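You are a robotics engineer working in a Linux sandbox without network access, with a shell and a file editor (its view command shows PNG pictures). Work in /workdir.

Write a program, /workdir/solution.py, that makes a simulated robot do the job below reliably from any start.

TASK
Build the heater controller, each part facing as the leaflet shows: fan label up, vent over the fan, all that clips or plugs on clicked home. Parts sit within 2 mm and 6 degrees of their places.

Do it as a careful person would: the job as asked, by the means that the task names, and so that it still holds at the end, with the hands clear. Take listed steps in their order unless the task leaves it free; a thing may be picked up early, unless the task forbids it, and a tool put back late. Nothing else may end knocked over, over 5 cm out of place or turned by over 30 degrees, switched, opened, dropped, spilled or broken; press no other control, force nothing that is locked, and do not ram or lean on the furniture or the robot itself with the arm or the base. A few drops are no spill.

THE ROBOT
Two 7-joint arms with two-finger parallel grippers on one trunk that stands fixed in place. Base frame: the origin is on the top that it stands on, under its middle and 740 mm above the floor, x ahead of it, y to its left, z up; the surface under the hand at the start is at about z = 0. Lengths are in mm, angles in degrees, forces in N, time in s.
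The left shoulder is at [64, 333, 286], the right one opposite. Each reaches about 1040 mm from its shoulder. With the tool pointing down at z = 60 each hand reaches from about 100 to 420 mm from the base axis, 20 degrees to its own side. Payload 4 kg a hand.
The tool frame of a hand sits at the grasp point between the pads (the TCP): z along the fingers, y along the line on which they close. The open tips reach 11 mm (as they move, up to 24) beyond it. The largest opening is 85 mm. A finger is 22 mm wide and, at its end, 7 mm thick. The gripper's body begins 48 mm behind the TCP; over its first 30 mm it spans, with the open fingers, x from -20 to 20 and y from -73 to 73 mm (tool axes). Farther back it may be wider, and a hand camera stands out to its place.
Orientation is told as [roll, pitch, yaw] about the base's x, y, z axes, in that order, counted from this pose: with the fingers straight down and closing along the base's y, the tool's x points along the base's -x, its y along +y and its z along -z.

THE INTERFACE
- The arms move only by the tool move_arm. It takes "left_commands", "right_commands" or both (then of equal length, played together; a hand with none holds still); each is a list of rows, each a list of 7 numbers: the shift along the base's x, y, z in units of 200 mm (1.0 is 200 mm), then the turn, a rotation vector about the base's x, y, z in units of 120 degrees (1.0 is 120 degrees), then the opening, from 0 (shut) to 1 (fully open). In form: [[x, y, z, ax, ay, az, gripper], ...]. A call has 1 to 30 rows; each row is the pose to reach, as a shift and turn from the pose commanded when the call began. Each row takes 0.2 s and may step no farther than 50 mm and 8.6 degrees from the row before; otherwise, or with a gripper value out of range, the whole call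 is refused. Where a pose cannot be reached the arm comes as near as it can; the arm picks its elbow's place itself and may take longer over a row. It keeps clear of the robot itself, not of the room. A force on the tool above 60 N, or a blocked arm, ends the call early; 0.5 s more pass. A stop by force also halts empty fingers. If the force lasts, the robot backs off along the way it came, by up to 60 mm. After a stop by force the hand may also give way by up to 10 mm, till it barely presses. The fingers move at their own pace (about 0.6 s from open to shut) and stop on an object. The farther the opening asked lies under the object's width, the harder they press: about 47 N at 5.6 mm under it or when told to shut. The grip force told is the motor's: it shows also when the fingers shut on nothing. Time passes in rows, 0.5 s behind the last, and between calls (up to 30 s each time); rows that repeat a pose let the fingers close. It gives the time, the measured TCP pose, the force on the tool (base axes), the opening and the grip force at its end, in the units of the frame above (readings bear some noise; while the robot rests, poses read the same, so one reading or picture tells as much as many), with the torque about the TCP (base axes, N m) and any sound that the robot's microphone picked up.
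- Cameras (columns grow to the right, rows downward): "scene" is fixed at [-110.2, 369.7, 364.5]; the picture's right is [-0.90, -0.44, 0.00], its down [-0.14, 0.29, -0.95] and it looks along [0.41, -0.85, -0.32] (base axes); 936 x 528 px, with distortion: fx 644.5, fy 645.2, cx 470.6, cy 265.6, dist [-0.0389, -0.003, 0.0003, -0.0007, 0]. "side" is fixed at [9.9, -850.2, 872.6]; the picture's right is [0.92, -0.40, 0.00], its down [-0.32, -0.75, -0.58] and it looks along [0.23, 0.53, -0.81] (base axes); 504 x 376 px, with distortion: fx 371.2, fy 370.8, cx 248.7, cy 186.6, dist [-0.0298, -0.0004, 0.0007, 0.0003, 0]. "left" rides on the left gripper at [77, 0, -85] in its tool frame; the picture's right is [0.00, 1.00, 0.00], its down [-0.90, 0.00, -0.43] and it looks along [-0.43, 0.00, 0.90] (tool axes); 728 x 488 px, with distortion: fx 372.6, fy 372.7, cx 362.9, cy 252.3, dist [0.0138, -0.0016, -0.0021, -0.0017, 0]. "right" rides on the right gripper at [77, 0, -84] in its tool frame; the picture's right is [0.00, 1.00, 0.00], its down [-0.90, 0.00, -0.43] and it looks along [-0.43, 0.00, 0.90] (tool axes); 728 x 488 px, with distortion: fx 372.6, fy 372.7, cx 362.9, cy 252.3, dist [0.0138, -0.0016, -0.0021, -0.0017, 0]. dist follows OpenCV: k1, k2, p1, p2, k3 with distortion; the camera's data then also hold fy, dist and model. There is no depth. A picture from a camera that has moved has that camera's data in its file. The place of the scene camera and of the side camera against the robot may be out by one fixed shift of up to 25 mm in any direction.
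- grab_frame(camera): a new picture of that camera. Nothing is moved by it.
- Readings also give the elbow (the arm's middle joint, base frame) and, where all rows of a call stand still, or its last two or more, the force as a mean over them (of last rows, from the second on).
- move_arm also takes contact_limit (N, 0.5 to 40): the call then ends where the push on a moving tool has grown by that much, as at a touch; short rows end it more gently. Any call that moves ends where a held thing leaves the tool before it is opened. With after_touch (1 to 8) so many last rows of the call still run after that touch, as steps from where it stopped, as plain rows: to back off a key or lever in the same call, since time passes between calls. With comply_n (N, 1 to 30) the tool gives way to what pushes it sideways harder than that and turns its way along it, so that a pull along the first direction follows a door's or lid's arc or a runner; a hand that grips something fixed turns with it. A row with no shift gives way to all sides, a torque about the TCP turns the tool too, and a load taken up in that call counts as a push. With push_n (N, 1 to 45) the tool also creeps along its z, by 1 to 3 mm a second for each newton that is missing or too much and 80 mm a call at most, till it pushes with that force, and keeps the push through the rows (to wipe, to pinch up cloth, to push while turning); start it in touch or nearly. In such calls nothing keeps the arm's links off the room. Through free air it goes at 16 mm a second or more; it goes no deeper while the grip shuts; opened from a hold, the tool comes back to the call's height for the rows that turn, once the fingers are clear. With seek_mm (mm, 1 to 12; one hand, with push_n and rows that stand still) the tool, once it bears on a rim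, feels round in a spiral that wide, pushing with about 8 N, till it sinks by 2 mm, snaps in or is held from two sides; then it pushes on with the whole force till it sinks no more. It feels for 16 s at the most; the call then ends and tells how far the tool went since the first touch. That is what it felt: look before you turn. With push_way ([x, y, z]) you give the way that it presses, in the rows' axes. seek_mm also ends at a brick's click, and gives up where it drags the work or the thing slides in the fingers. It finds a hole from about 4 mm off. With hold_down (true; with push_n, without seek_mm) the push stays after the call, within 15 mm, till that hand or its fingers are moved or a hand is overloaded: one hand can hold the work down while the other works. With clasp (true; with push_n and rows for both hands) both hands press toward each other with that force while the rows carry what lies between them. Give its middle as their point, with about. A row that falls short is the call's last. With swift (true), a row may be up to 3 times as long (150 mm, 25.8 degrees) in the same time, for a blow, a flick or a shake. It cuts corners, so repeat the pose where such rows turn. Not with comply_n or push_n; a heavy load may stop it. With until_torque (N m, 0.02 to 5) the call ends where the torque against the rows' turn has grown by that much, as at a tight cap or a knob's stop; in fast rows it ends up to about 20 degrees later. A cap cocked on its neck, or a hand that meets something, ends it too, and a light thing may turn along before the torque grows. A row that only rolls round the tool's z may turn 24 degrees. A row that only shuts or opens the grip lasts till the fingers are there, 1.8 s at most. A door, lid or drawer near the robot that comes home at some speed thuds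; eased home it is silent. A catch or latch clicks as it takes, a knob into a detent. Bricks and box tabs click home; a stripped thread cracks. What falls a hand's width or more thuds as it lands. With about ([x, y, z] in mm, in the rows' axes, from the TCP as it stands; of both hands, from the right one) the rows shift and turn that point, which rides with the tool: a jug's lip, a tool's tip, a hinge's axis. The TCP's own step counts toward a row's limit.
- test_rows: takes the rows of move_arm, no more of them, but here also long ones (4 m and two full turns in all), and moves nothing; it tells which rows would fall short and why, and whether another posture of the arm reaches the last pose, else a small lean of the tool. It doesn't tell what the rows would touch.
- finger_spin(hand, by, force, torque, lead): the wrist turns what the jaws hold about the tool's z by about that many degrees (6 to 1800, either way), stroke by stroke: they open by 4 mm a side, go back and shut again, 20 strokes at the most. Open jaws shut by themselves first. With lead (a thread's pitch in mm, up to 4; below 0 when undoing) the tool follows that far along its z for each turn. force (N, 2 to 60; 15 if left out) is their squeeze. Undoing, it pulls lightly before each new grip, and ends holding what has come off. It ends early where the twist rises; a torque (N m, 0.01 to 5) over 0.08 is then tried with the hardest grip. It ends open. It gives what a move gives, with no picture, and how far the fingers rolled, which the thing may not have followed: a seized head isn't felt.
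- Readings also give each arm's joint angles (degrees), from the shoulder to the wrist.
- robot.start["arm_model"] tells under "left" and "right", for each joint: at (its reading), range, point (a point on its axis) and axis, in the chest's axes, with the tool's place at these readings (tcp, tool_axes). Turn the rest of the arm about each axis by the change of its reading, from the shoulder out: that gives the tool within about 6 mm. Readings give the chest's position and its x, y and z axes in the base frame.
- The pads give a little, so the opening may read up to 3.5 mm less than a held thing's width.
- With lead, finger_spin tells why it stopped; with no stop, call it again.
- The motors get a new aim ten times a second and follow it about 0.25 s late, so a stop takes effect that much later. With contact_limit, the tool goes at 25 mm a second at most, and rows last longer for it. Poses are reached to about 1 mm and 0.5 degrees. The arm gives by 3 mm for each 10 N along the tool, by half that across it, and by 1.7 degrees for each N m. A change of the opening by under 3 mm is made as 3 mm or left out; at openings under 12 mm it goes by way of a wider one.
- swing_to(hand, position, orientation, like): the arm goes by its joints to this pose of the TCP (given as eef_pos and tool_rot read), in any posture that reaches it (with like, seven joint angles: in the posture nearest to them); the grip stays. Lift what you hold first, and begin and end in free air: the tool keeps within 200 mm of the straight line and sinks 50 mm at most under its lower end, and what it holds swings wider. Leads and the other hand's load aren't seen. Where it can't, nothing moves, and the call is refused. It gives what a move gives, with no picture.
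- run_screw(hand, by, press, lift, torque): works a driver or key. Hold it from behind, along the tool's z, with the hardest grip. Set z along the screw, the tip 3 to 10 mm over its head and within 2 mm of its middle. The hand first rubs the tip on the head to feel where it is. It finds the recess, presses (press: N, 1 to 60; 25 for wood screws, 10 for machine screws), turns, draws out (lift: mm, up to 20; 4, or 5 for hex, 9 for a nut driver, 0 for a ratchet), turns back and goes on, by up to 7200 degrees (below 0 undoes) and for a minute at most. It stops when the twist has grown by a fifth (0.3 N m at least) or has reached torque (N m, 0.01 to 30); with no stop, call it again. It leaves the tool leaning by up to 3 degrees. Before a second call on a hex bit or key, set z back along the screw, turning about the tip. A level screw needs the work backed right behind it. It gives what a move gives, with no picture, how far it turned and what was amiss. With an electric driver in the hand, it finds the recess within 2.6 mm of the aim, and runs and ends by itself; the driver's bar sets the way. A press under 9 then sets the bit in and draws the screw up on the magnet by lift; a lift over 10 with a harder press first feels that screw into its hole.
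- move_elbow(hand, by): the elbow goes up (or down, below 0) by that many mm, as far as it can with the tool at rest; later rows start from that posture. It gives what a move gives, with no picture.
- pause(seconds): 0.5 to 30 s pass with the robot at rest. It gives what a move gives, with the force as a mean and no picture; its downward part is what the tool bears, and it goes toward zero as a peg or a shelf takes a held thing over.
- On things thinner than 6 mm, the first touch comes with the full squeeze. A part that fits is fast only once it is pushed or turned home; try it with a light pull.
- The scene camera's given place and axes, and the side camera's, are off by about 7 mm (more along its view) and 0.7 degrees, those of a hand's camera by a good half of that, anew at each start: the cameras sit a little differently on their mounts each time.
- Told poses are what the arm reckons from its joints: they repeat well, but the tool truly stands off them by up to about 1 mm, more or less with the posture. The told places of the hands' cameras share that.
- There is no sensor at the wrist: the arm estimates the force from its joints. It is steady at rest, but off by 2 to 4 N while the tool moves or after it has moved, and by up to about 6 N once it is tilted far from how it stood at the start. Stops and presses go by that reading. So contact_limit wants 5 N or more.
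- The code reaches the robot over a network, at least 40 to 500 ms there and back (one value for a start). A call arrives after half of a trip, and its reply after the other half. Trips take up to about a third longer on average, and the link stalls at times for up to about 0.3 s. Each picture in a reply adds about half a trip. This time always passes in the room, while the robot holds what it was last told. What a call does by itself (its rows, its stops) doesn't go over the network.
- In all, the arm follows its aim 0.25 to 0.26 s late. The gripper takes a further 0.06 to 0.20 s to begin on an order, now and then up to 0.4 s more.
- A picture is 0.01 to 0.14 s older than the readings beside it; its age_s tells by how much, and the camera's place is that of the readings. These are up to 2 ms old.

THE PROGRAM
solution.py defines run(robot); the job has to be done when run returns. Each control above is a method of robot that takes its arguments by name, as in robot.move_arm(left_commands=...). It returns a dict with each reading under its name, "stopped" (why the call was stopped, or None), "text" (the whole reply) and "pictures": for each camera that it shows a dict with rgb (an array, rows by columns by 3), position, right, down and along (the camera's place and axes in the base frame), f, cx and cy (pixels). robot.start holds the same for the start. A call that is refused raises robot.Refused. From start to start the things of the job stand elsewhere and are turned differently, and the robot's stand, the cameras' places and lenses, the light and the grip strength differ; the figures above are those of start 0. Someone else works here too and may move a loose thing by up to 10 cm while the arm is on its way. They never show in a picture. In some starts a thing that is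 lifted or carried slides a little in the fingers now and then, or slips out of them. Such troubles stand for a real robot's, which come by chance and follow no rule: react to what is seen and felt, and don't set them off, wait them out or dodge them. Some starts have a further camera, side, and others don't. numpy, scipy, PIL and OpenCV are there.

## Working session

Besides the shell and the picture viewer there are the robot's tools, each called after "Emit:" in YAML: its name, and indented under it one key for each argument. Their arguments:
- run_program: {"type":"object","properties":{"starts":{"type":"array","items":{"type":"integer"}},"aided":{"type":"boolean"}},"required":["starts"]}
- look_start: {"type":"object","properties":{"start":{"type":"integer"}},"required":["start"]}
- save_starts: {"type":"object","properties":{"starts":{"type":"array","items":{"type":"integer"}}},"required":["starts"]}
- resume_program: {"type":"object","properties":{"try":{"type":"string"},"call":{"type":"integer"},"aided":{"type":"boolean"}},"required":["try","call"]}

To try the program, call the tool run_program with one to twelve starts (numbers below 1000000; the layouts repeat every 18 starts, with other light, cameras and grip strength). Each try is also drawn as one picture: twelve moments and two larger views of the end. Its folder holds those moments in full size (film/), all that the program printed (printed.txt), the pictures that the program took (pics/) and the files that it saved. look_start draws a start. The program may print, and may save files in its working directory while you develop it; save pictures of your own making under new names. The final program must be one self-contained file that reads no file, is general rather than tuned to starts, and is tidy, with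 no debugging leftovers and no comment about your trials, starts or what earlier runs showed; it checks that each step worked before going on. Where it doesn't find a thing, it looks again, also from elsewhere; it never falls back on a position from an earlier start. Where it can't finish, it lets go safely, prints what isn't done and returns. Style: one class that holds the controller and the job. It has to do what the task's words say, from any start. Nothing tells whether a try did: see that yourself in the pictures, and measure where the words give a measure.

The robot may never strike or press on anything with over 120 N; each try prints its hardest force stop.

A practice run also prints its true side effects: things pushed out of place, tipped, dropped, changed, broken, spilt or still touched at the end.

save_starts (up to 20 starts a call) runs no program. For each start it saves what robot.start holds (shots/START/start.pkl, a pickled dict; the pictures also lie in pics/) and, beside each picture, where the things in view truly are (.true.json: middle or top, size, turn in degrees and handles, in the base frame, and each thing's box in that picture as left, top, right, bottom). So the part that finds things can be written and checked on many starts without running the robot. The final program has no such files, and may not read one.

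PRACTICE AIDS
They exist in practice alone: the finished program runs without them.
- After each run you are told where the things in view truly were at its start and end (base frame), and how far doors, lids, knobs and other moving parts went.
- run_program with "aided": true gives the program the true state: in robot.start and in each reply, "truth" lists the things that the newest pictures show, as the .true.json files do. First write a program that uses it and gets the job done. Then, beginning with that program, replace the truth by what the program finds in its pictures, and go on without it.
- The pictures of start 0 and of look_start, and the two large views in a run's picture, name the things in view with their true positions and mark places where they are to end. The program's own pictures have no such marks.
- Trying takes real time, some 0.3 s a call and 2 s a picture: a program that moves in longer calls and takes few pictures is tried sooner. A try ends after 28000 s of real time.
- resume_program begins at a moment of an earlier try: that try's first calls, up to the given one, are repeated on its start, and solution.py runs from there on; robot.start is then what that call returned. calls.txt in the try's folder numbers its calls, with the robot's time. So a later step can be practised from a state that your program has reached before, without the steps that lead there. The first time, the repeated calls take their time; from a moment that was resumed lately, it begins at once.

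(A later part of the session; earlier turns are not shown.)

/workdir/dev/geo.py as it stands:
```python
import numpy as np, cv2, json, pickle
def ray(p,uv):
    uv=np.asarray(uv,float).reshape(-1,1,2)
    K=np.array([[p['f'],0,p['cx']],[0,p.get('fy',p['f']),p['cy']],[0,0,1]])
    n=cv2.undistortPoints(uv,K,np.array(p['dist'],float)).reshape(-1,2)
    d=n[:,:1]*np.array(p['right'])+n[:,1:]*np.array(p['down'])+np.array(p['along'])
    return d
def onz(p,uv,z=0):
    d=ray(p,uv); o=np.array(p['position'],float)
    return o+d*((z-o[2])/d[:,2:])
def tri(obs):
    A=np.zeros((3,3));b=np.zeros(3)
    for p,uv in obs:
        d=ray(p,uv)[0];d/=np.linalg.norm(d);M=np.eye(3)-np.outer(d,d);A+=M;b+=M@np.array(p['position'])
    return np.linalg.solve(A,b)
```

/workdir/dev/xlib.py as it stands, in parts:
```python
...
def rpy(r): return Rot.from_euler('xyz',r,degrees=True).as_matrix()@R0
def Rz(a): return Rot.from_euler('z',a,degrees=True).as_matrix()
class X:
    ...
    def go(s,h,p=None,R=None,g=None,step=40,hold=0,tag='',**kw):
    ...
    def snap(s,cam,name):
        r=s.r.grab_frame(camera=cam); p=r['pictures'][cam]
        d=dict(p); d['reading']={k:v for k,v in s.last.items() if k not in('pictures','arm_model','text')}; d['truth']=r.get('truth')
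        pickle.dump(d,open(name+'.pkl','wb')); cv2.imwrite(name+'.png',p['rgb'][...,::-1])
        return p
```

View /tmp/a.png

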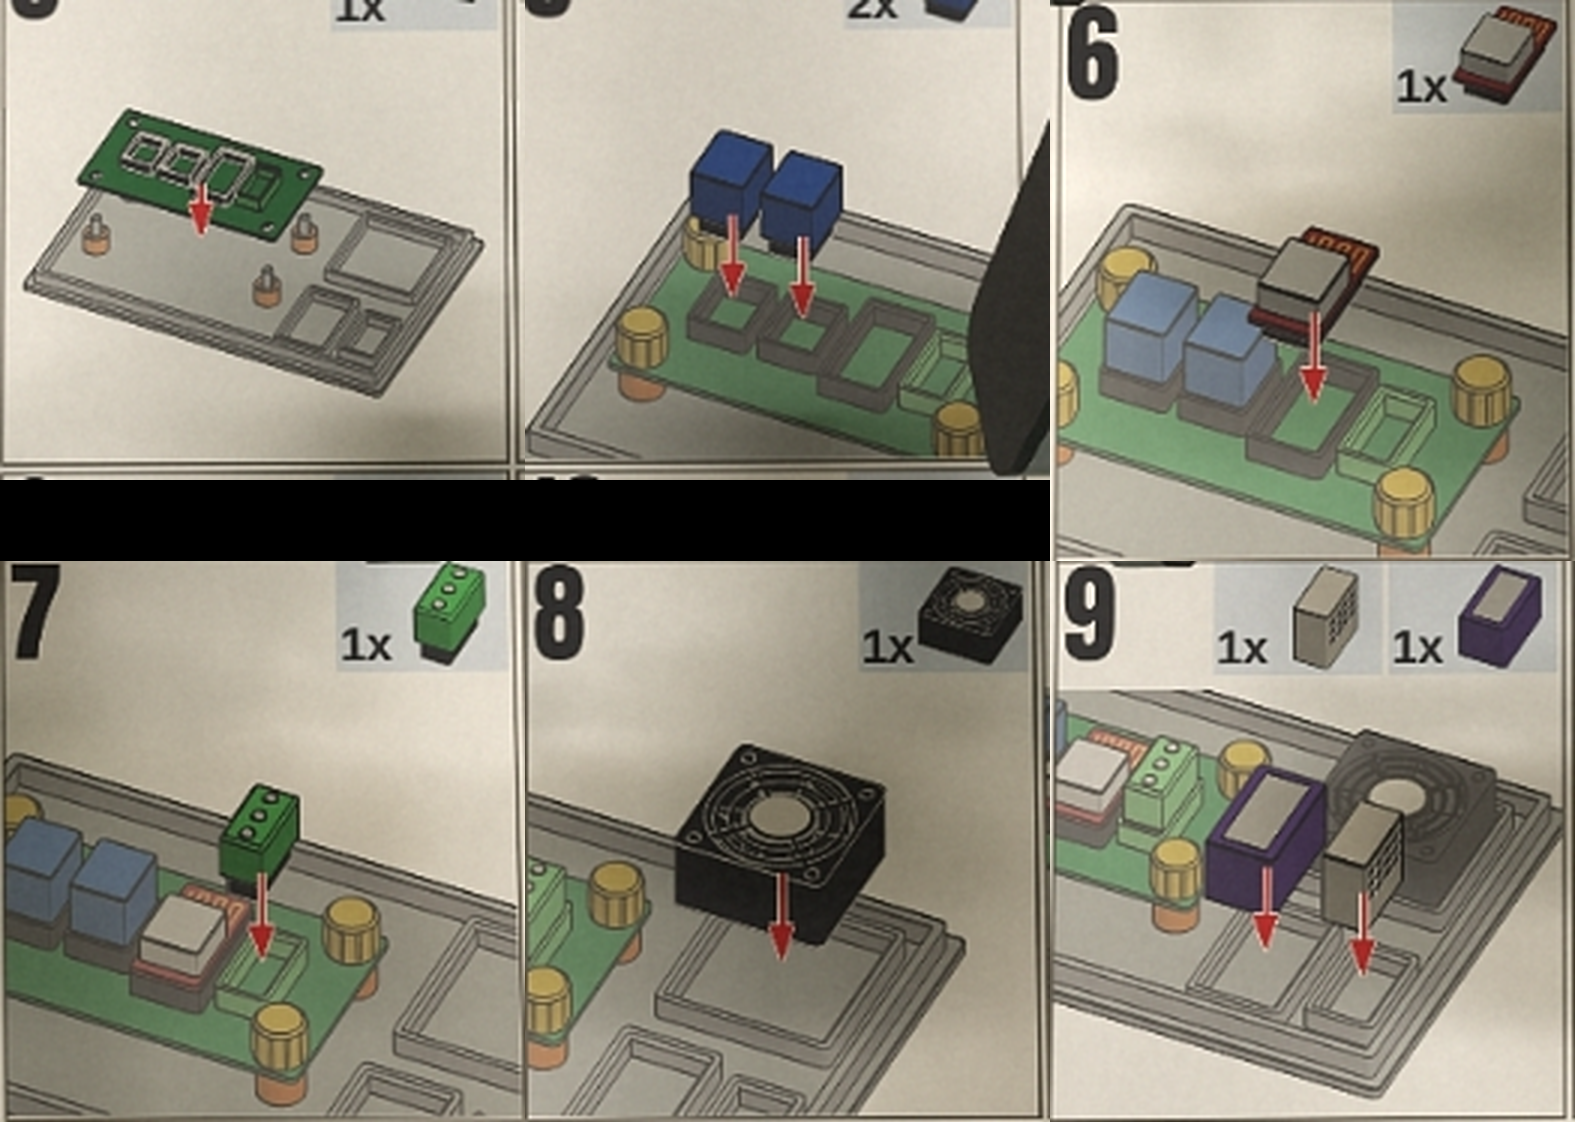

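```bash
cd /workdir; cat > dev/e2.py <<'E'
import time
def run(robot):
    t0=time.time()
    x=X(robot)
    x.go('left',[400,100,350])
    h='right'
    def view(tgt,yaw,d,name,pitch=0):
        R=Rz(yaw)@rpy([0,pitch,0])
        al=R@np.array([-.43,0,.90])
        cam=np.array(tgt)-al*d
        p=cam-R@np.array([77,0,-85])
        x.go(h,p,R,hold=1,tag=name); x.snap(h,name)
    k=0
    for yaw in (0,60,120,180,240,300):
        view([325,-390,5],yaw,200,f'base{k}'); k+=1
    view([325,-390,5],270,230,f'base{k}',20); k+=1
    view([325,-350,5],180,170,f'base{k}',0); k+=1
    view([325,-440,5],180,170,f'base{k}',0); k+=1
    view([325,-440,5],90,170,f'base{k}',0); k+=1
    k=0
    for yaw in (90,150,210,270,330):
        view([357,-176,15],yaw,160,f'board{k}'); k+=1
    view([357,-176,15],270,170,f'board{k}',-35); k+=1
    view([357,-176,15],270,170,f'board{k}',24); k+=1
    print(time.time()-t0)
    print(robot.test_rows(right_commands=[[0,0,0,0,0,1,1],[-1,-1,0,0,0,1,1],[3,0,0,0,0,0,1]]))
E
cat dev/xlib.py dev/e2.py > solution.py
```

```text
(no output)
```

Emit:
run_program:
  starts: [0]

```text
start 0: the program ran to its end; ended at 52 s after 36 calls; force stops 0; side effects: none; picture: runs/003_start0/film.png
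truly, at the start (base frame, mm): controller base middle [325.0, -390.0, 13.0], turned -90.0 degrees; controller board middle [357.0, -176.0, 17.0], turned -94.0 degrees; cooling fan middle [287.0, -604.0, 10.0], turned 165.0 degrees; power module middle [398.0, -587.0, 11.0], turned 98.0 degrees; humidity sensor middle [200.0, -419.0, 12.0], turned 145.0 degrees; board spacer middle [180.0, -357.0, 5.0], turned -125.0 degrees; board spacer middle [241.0, -295.0, 5.0], turned 35.0 degrees; board spacer middle [442.0, -153.0, 5.0], turned 76.0 degrees; board spacer middle [237.0, -369.0, 5.0], turned -38.0 degrees; board clip middle [105.0, -433.0, 6.0], turned 68.0 degrees; board clip middle [174.0, -30.0, 6.0], turned 100.0 degrees; board clip middle [231.0, -215.0, 6.0], turned -161.0 degrees; board clip middle [448.0, -340.0, 6.0], turned -82.0 degrees; relay middle [190.0, -317.0, 8.0], turned 30.0 degrees; relay middle [410.0, -396.0, 8.0], turned -135.0 degrees; radio module middle [425.0, -93.0, 9.0], turned 17.0 degrees
truly, at the end (base frame, mm): controller base middle [325.0, -390.0, 13.0], turned -90.0 degrees; controller board middle [357.0, -176.0, 17.0], turned -94.0 degrees; cooling fan middle [287.0, -604.0, 10.0], turned 165.0 degrees; power module middle [398.0, -587.0, 11.0], turned 98.0 degrees; humidity sensor middle [200.0, -419.0, 12.0], turned 145.0 degrees; board spacer middle [180.0, -357.0, 5.0], turned -125.0 degrees; board spacer middle [241.0, -295.0, 5.0], turned 35.0 degrees; board spacer middle [442.0, -153.0, 5.0], turned 76.0 degrees; board spacer middle [237.0, -369.0, 5.0], turned -38.0 degrees; board clip middle [105.0, -433.0, 6.0], turned 68.0 degrees; board clip middle [174.0, -30.0, 6.0], turned 100.0 degrees; board clip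 middle [231.0, -215.0, 6.0], turned -161.0 degrees; board clip middle [448.0, -340.0, 6.0], turned -82.0 degrees; relay middle [190.0, -317.0, 8.0], turned 30.0 degrees; relay middle [410.0, -396.0, 8.0], turned -135.0 degrees; radio module middle [425.0, -93.0, 9.0], turned 17.0 degrees
9.9, -7.0]   
base4 t 16.1 [329.5, -381.5, 100.4] [0.1, -0.1, -119.8] F [1.2, 0.0, 0.8] T [-0.13, 0.21, 0.02] gap 85.2 0.1 q [-45.7, 24.0, -44.2, 133.4, 31.8, 32.9, 36.7]   
base5 t 19.1 [321.0, -382.2, 99.9] [0.0, -0.1, -60.0] F [0.8, 0.7, 0.2] T [-0.13, 0.13, 0.08] gap 85.2 0.1 q [-56.7, 30.1, -60.6, 134.5, 44.8, 38.6, 82.1]   
base6 t 21.4 [325.4, -411.4, 127.4] [0.0, 19.9, -90.0] F [-0.4, 1.7, -0.2] T [-0.39, 0.01, 0.14] gap 85.2 0.0 q [-81.2, 39.5, -67.2, 123.9, 23.2, 47.7, 90.5]   
base7 t 25.2 [321.1, -349.7, 73.3] [-0.1, 0.2, 179.8] F [-0.4, 0.5, 0.5] T [-0.08, -0.14, 0.07] gap 85.2 0.1 q [-15.1, 22.1, -13.0, 138.2, 13.7, 20.5, -10.0]   
base8 t 27.1 [321.2, -440.0, 73.0] [-0.1, -0.1, 180.0] F [0.4, 0.6, 0.4] T [-0.27, 0.04, 0.06] gap 85.2 0.1 q [-34.6, 24.0, -14.5, 134.2, 14.8, 23.3, 7.6]   
base9 t 30.7 [325.4, -435.8, 73.0] [0.0, 0.0, 90.0] F [0.1, 0.7, 0.4] T [-0.22, 0.07, 0.12] gap 85.2 0.0 q [-14.0, 23.0, 10.2, 134.7, -10.4, 22.9, -57.0]   
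board0 t 33.5 [357.1, -167.6, 74.0] [0.0, 0.1, 90.1] F [1.0, -0.5, -1.0] T [-0.06, 0.19, -0.05] gap 85.2 0.0 q [39.0, 27.1, 13.9, 125.4, -12.9, 28.8, -105.2]   
board1 t 36.4 [350.6, -171.5, 74.3] [0.1, 0.2, 149.9] F [-0.6, 0.3, -0.7] T [-0.08, 0.01, 0.04] gap 85.2 0.0 q [26.7, 26.4, -2.4, 126.2, 2.7, 27.4, -61.4]   
board2 t 39.4 [350.5, -179.7, 73.5] [0.1, 0.0, -149.9] F [1.3, 1.3, 0.3] T [-0.36, 0.28, 0.21] gap 85.2 0.1 q [11.5, 28.0, -20.7, 126.5, 20.5, 28.5, -18.0]   
board3 t 42.4 [357.7, -183.7, 74.3] [0.1, -0.1, -89.9] F [0.6, 0.7, -1.0] T [-0.12, 0.24, 0.04] gap 85.2 0.1 q [-1.3, 32.1, -37.0, 125.2, 35.7, 33.4, 27.8]   
board4 t 45.4 [364.2, -179.6, 73.8] [-0.1, 0.0, -30.0] F [-0.5, 1.8, 0.3] T [-0.2, -0.12, 0.02] gap 85.2 0.1 q [-10.5, 39.1, -52.5, 123.4, 48.8, 41.6, 74.7]   
board5 t 48.3 [357.8, -144.3, 73.7] [-2.0, -31.5, -82.6] F [0.3, -1.5, -0.9] T [-0.01, 0.08, -0.03] gap 85.2 0.0 q [31.8, 45.7, -28.2, 104.5, 40.9, 69.2, 12.6]   
board6 t 51.3 [357.6, -211.5, 75.9] [5.5, 27.0, -82.4] F [0.0, 0.9, 1.3] T [-0.23, 0.16, 0.12] gap 85.2 0.1 q [-45.4, 45.7, -58.5, 134.2, 36.8, 17.4, 58.8]   
44.83846640586853
{'stopped': None, 'text': 'right hand would fall short: row 3 (row 3: joint 4 at its end (1 is at the shoulder); short by 252.0 mm and 36.0 degrees; no clear posture reaches the last pose from here)', 'right hand would fall short': 'row 3 (row 3: joint 4 at its end (1 is at the shoulder); short by 252.0 mm and 36.0 degrees; no clear posture reaches the last pose from here)', 'pictures': {}}
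```

```bash
cd /workdir; cat > dev/mont.py <<'E'
import sys
from PIL import Image
def mont(files,out,cols=3,crop=None,scale=1):
    ims=[Image.open(f).convert('RGB') for f in files]
    if crop: ims=[i.crop(crop) for i in ims]
    if scale!=1: ims=[i.resize((int(i.width*scale),int(i.height*scale)),Image.LANCZOS) for i in ims]
    w=max(i.width for i in ims);h=max(i.height for i in ims)
    W=Image.new('RGB',(w*cols,h*((len(ims)+cols-1)//cols)))
    for k,i in enumerate(ims): W.paste(i,((k%cols)*w,(k//cols)*h))
    W.save(out)
if __name__=='__main__':
    import argparse
    a=argparse.ArgumentParser();a.add_argument('f',nargs='+');a.add_argument('-c',type=int,default=3);a.add_argument('-s',type=float,default=1);a.add_argument('-r');a.add_argument('-o',default='/tmp/a.png')
    a=a.parse_args(); mont(a.f,a.o,a.c,tuple(map(int,a.r.split(','))) if a.r else None,a.s)
E
cd runs/003_start0; python3 ../../dev/mont.py base3.png base8.png board3.png board5.png -c 2 -s 1.3
```

```text
(no output)
```

View /tmp/a.png

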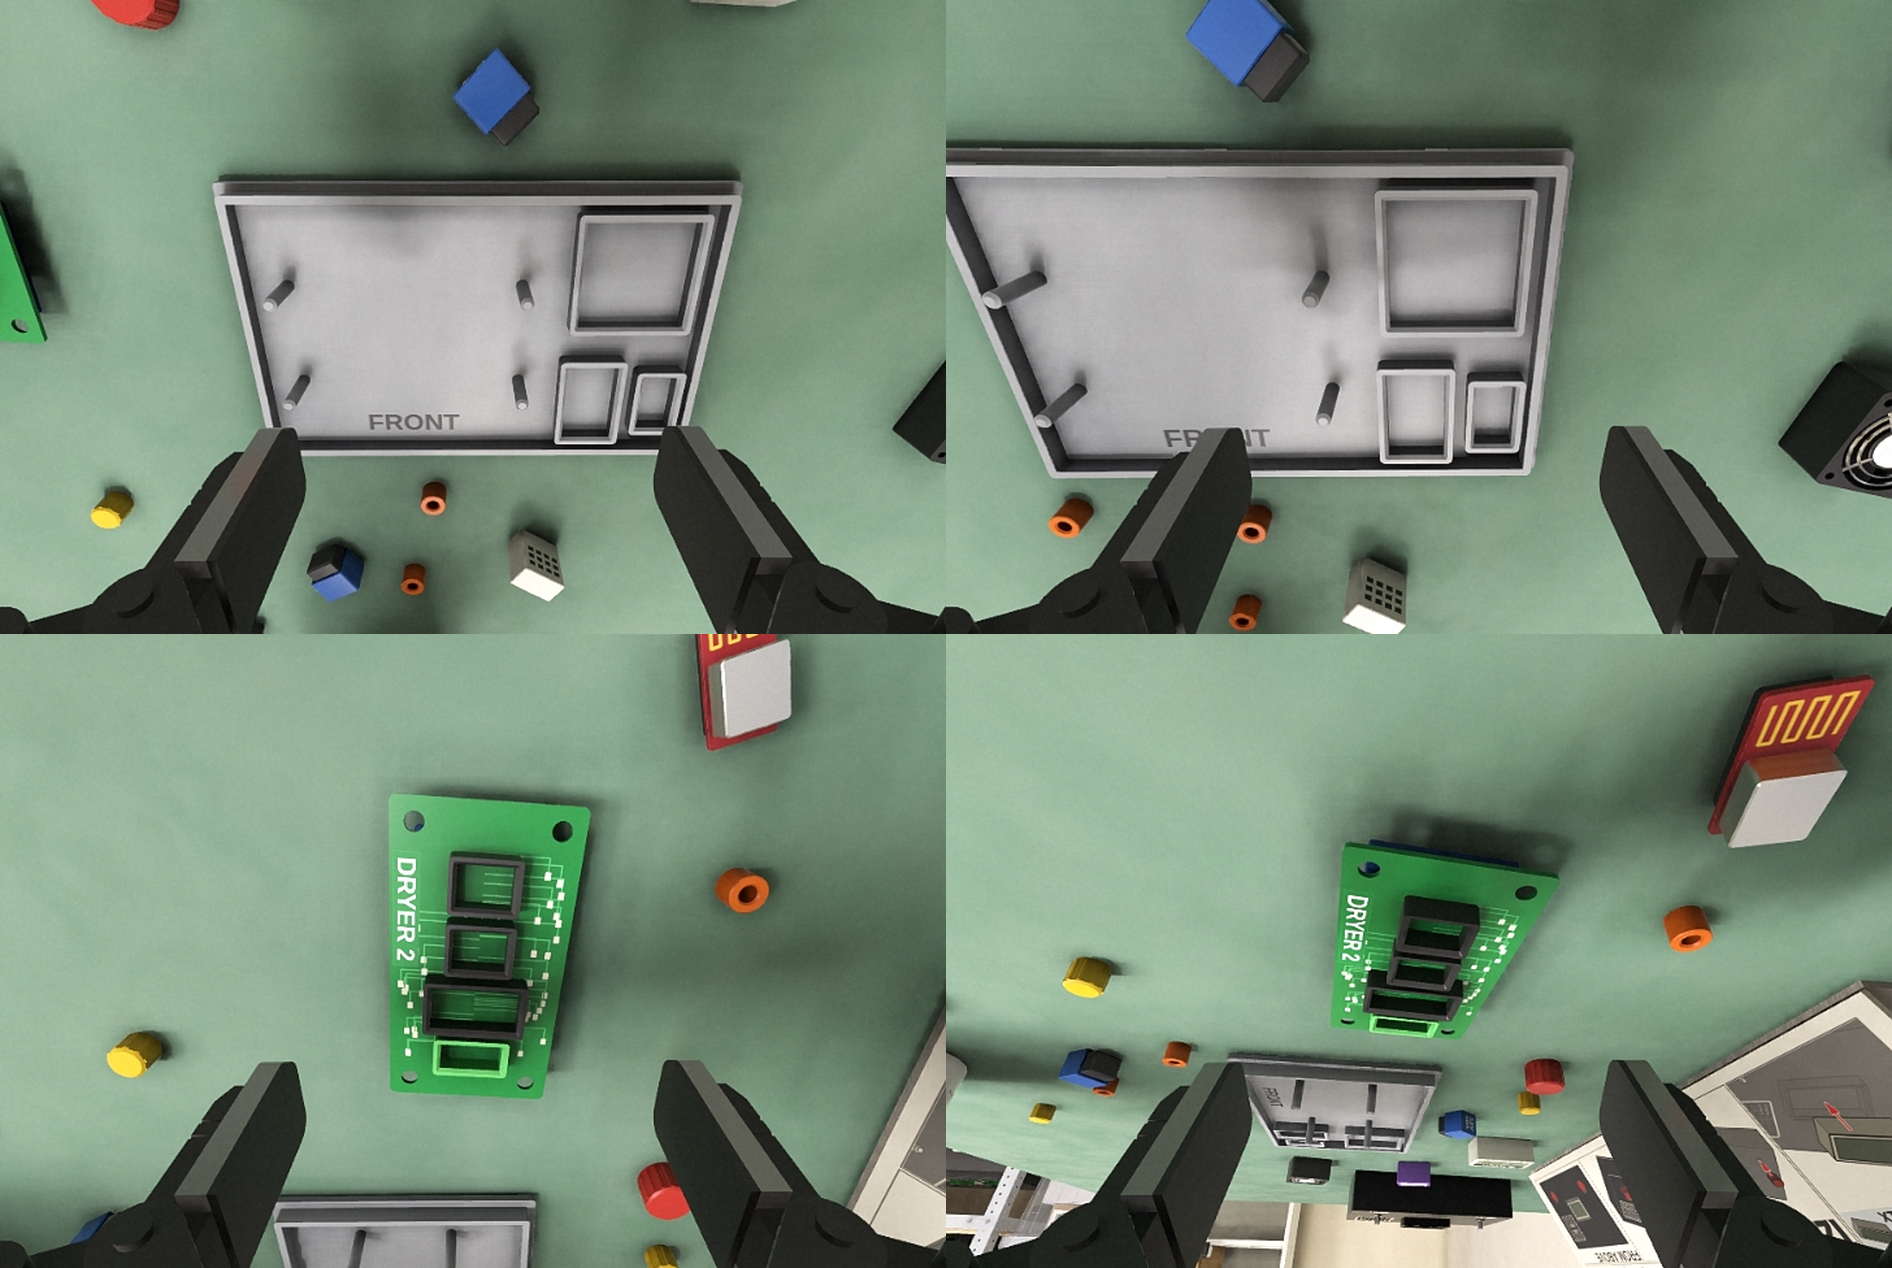

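```bash
cd /workdir; python3 - <<E
import sys;sys.path.insert(0,'dev')
from geo import *
P=pickle.load(open('shots/0/start.pkl','rb'))['pictures']
print('plug',onz(P['scene'],[511,365],6),'disp',onz(P['right'],[531,155],16),'hood',onz(P['right'],[237,117],50),'knob',onz(P['left'],[331,263],12),onz(P['left'],[163,150],12))
E
cat > dev/e3.py <<'E'
import time
def run(robot):
    x=X(robot)
    x.go('left',[400,100,350])
    h='right'
    def view(tgt,yaw,d,name,pitch=0):
        R=Rz(yaw)@rpy([0,pitch,0])
        al=R@np.array([-.43,0,.90])
        cam=np.array(tgt)-al*d
        p=cam-R@np.array([77,0,-85])
        r=x.go(h,p,R,hold=1,tag=name)
        if np.linalg.norm(np.array(r[h+'_eef_pos'])-p)>2 or np.abs(rpy(r[h+'_tool_rot'])-R).max()>.02: print(r['text'][-600:])
        x.snap(h,name)
    k=0
    for yaw,d,pt in ((0,230,0),(60,230,0),(120,200,0),(180,200,0),(240,200,0),(180,170,22),(270,170,0),(270,220,-25)):
        view([420,-712,45],yaw,d,f'hood{k}',pt); k+=1
    k=0
    for yaw in (270,180,90,0):
        view([287,-604,10],yaw,140,f'fan{k}'); k+=1
    k=0
    for yaw in (0,90,180,270):
        view([415,-540,10],yaw,150,f'disp{k}'); k+=1
    k=0
    for yaw in (270,200,110,20):
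        view([425,-370,8],yaw,135,f'relay{k}'); k+=1
    k=0
    for yaw in (40,110,200,290):
        view([430,-110,8],yaw,135,f'radio{k}'); k+=1
    x.go(h,[420,-300,250],[0,0,180])
    x.go(h,[420,-450,150],[0,0,180])
    h='left'
    k=0
    for yaw in (0,-90,-180,-260):
        view([150,-250,8],yaw,160,f'plug{k}'); k+=1
E
cat dev/xlib.py dev/e3.py > solution.py
```

```text
plug [[ 147.84837854 -273.39330293    6.        ]] disp [[ 459.68728634 -469.47462364   16.        ]] hood [[ 425.40914031 -709.55669498   50.        ]] knob [[ 571.18753208 -117.07509934   12.        ]] [[ 445.80059629 -278.13017503   12.        ]]
```

```bash
cd /workdir; python3 - <<'E'
s=open('dev/e3.py').read()
s=s.replace("""    for yaw in (0,-90,-180,-260):
        view([150,-250,8],yaw,160,f'plug{k}'); k+=1
""","""    x.go(h,[250,-150,200],[0,0,-60])
    for yaw,tg in ((-60,[200,-230,8]),(-120,[170,-250,8]),(-180,[180,-270,8]),(-240,[200,-250,8])):
        view(tg,yaw,150,f'plug{k}'); k+=1
    x.go(h,[300,-100,200],[0,0,-150])
    x.go(h,[330,-30,230],[0,0,-90])
    x.go('right',[400,-350,150],[0,0,180])
    x.go(h,[400,-110,250],[0,-64,-90]); x.snap(h,'hand0')
    x.go('right',[400,-350,150],[0,0,90]); x.snap(h,'hand1')
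    x.go('right',[400,-350,150],[0,0,90],g=20,hold=4); x.snap(h,'hand2'); x.snap('right','fing20')
    x.go('right',[400,-350,150],[0,0,90],g=0,hold=4); x.snap(h,'hand3'); x.snap('right','fing0')
    x.go('right',[400,-350,150],[0,0,0],g=40,hold=4); x.snap(h,'hand4'); x.snap('right','fing40')
""").replace("[415,-540,10],yaw,150","[440,-510,10],yaw,150").replace("[420,-712,45]","[410,-710,45]")
open('dev/e3.py','w').write(s)
E
cat dev/xlib.py dev/e3.py > solution.py
```

```text
(no output)
```

Emit:
run_program:
  starts: [0]

```text
start 0: the program ran to its end; ended at 118 s after 76 calls; force stops 0; side effects: none; picture: runs/004_start0/film.png
truly, at the start (base frame, mm): controller base middle [325.0, -390.0, 13.0], turned -90.0 degrees; controller board middle [357.0, -176.0, 17.0], turned -94.0 degrees; cooling fan middle [287.0, -604.0, 10.0], turned 165.0 degrees; power module middle [398.0, -587.0, 11.0], turned 98.0 degrees; humidity sensor middle [200.0, -419.0, 12.0], turned 145.0 degrees; board spacer middle [180.0, -357.0, 5.0], turned -125.0 degrees; board spacer middle [241.0, -295.0, 5.0], turned 35.0 degrees; board spacer middle [442.0, -153.0, 5.0], turned 76.0 degrees; board spacer middle [237.0, -369.0, 5.0], turned -38.0 degrees; board clip middle [105.0, -433.0, 6.0], turned 68.0 degrees; board clip middle [174.0, -30.0, 6.0], turned 100.0 degrees; board clip middle [231.0, -215.0, 6.0], turned -161.0 degrees; board clip middle [448.0, -340.0, 6.0], turned -82.0 degrees; relay middle [190.0, -317.0, 8.0], turned 30.0 degrees; relay middle [410.0, -396.0, 8.0], turned -135.0 degrees; radio module middle [425.0, -93.0, 9.0], turned 17.0 degrees
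truly, at the end (base frame, mm): controller base middle [325.0, -390.0, 13.0], turned -90.0 degrees; controller board middle [357.0, -176.0, 17.0], turned -94.0 degrees; cooling fan middle [287.0, -604.0, 10.0], turned 165.0 degrees; power module middle [398.0, -587.0, 11.0], turned 98.0 degrees; humidity sensor middle [200.0, -419.0, 12.0], turned 145.0 degrees; board spacer middle [180.0, -357.0, 5.0], turned -125.0 degrees; board spacer middle [241.0, -295.0, 5.0], turned 35.0 degrees; board spacer middle [442.0, -153.0, 5.0], turned 76.0 degrees; board spacer middle [237.0, -369.0, 5.0], turned -38.0 degrees; board clip middle [105.0, -433.0, 6.0], turned 68.0 degrees; board clip middle [174.0, -30.0, 6.0], turned 100.0 degrees; board clip middle [231.0, -215.0, 6.0], turned -161.0 degrees; board clip middle [448.0, -340.0, 6.0], turned -82.0 degrees; relay middle [190.0, -317.0, 8.0], turned 30.0 degrees; relay middle [410.0, -396.0, 8.0], turned -135.0 degrees; radio module middle [425.0, -93.0, 9.0], turned 17.0 degrees
t the shoulder); short by 1.0 mm and 7.0 degrees)
right_eef_pos: [420.1, -449.8, 150.0]
right_tool_rot: [-0.1, -0.1, -179.9]
right_force: [0.7, 0.3, 0.2]
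right_torque: [-0.19, 0.09, 0.04]
right_finger_gap: 85.2
right_grasp_force: 0.1
right_joint angles: [-21.4, 21.6, -3.6, 112.3, 1.7, 46.3, 17.0]
right_elbow: [202.2, -391.1, 677.1]
left joints allow a turn about the tool's z of: [0.0, -40.0]
chest position: [-0.1, -0.1, 285.7]
chest axes: [[1.0, 0.0, 0.0], [0.0, 1.0, 0.0], [0.0, 0.0, 1.0]]
plug3 t 94.1 [167.6, -258.7, 57.9] [-0.2, -0.1, -116.4] F [2.8, -2.4, 0.9] T [0.41, 0.26, 0.15] gap 85.2 0.1 q [52.7, 89.8, -103.3, 68.8, 94.5, 102.3, 175.3]   
 294.1]
left hand out of reach, approached as far as the arm can: row 1 (row 1: joint 7 at its end (1 is at the shoulder); short by 5.0 mm and 7.0 degrees)
right_eef_pos: [420.1, -449.8, 150.0]
right_tool_rot: [-0.1, -0.1, -179.9]
right_force: [0.7, 0.4, 0.2]
right_torque: [-0.18, 0.07, 0.05]
right_finger_gap: 85.2
right_grasp_force: 0.1
right_joint angles: [-21.4, 21.6, -3.6, 112.3, 1.7, 46.3, 17.0]
right_elbow: [202.2, -391.1, 677.1]
left joints allow a turn about the tool's z of: [0.0, -40.0]
chest position: [-0.1, -0.1, 285.7]
chest axes: [[1.0, 0.0, 0.0], [0.0, 1.0, 0.0], [0.0, 0.0, 1.0]]
 t 97.5 [273.8, -119.6, 200.4] [0.1, 0.1, -26.3] F [1.9, -1.4, -0.3] T [0.0, 0.12, -0.14] gap 85.2 0.0 q [28.2, 68.1, -98.3, 83.5, 68.7, 100.2, 91.0]   
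 t 99.8 [303.9, -49.7, 230.2] [-0.1, 0.0, 33.9] F [-0.6, -1.3, -1.6] T [0.03, -0.21, 0.05] gap 85.2 0.1 q [15.5, 58.2, -94.7, 90.1, 58.2, 93.9, 38.0]   
 t 101.2 [400.3, -349.8, 150.7] [0.1, 0.0, -179.9] F [-0.2, 1.4, -0.7] T [-0.3, -0.07, 0.07] gap 85.2 0.0 q [-8.1, 17.4, -5.7, 119.1, 2.6, 43.7, 0.9]   
 t 103.7 [373.3, -129.2, 250.4] [-59.5, 29.8, 16.4] F [1.8, -1.0, -1.3] T [-0.31, 0.14, -0.07] gap 85.2 0.1 q [-13.3, 87.3, -106.1, 119.2, 103.2, 42.3, 30.5]   
 t 107.1 [400.2, -349.5, 150.2] [-0.3, -0.1, 89.9] F [-0.5, 0.3, -1.7] T [-0.17, -0.02, 0.02] gap 85.2 0.1 q [6.7, 17.0, 12.8, 119.9, -5.6, 43.4, -80.4]   
 t 109.8 [400.3, -349.7, 150.2] [-0.2, -0.1, 90.1] F [-0.5, 0.2, -1.8] T [-0.16, -0.03, 0.04] gap 20.4 0.2 q [6.6, 17.1, 12.7, 119.9, -5.6, 43.4, -80.3]   
 t 112.8 [400.3, -349.7, 150.1] [-0.2, -0.1, 90.1] F [-0.5, 0.1, -1.7] T [-0.15, -0.03, 0.04] gap 0.0 37.7 q [6.6, 17.1, 12.7, 119.9, -5.6, 43.4, -80.3]   
 t 117.4 [400.7, -349.7, 150.5] [-0.1, 0.0, 0.1] F [2.0, 1.3, -1.0] T [-0.29, 0.36, 0.18] gap 40.0 0.1 q [24.1, 18.9, 34.9, 120.2, -15.0, 45.1, -159.9]
```

```bash
cd /workdir/runs/004_start0; grep -n "out of reach" printed.txt | cut -c1-260; python3 ../../dev/mont.py hood1.png hood3.png hood6.png disp1.png disp2.png plug0.png -c 2 -s 1.25
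```

```text
32:left hand out of reach, approached as far as the arm can: row 8 (row 8: joint 7 at its end (1 is at the shoulder); short by 4.0 mm and 4.0 degrees)
46:left hand out of reach, approached as far as the arm can: row 1 (row 1: joint 7 at its end (1 is at the shoulder); short by 1.0 mm and 7.0 degrees)
60:left hand out of reach, approached as far as the arm can: row 1 (row 1: joint 7 at its end (1 is at the shoulder); short by 5.0 mm and 7.0 degrees)
```

View /tmp/a.png

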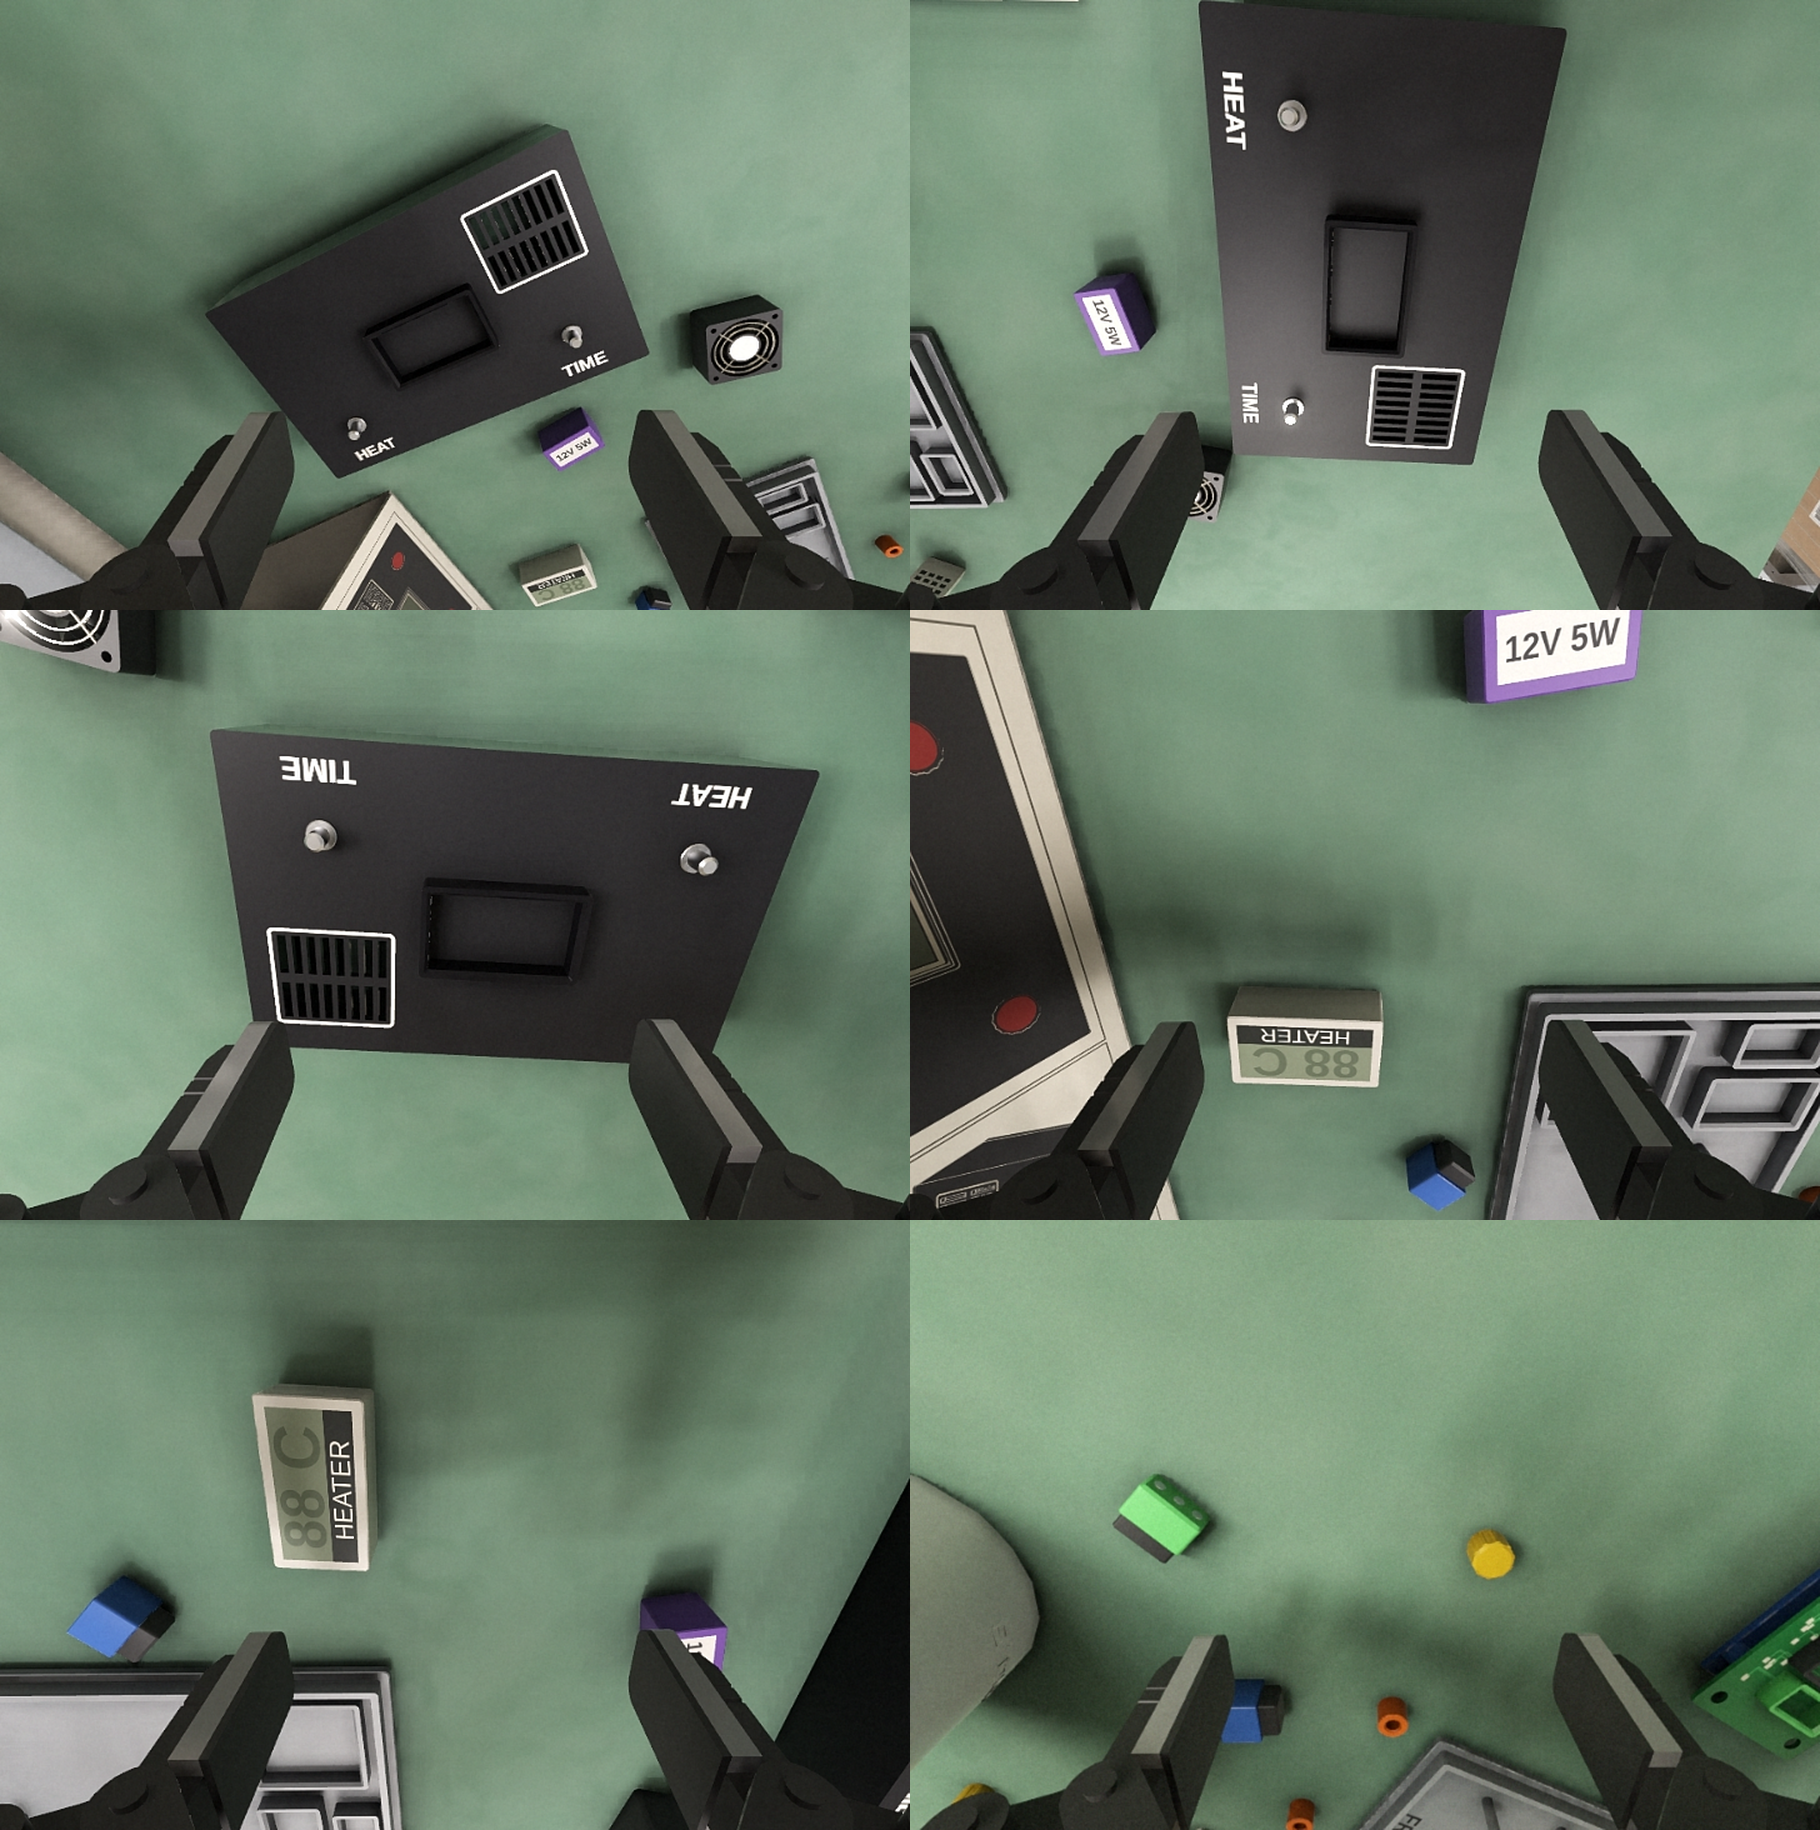

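```bash
cd /workdir; python3 - <<'E'
import sys;sys.path.insert(0,'dev')
from geo import *
from PIL import Image
def crop(f,X,r):
    p=pickle.load(open(f,'rb'))
    d=np.array(X)-p['position']; z=d@p['along']; u=p['f']*(d@p['right'])/z+p['cx']; v=p['f']*(d@p['down'])/z+p['cy']; s=r*p['f']/z
    return Image.fromarray(p['rgb']).crop((int(u-s),int(v-s),int(u+s),int(v+s))).resize((300,300),Image.LANCZOS)
D='runs/004_start0/'
L=[crop(D+f'relay{k}.pkl',[410,-396,8],22) for k in range(4)]+[crop(D+f'radio{k}.pkl',[425,-93,8],26) for k in range(4)]+[crop(D+f'fan{k}.pkl',[287,-604,10],34) for k in (0,1)]+[crop(D+f'plug{k}.pkl',[148,-273,6],22) for k in (0,1)]
L+=[crop(D+f'relay{k}.pkl',[448,-340,6],14) for k in (0,1)]+[crop(D+f'radio{k}.pkl',[442,-153,5],14) for k in (1,2)]+[crop(D+f'relay{k}.pkl',[446,-278,6],18) for k in (1,)]+[crop('runs/003_start0/base8.pkl',[200,-419,12],22)]
W=Image.new('RGB',(1800,900))
for i,k in enumerate(L): W.paste(k,((i%6)*300,(i//6)*300))
W.save('/tmp/b.png')
E
cd runs/004_start0; python3 ../../dev/mont.py hand1.png hand4.png fing20.png film/11*.png -c 2
```

```text
(no output)
```

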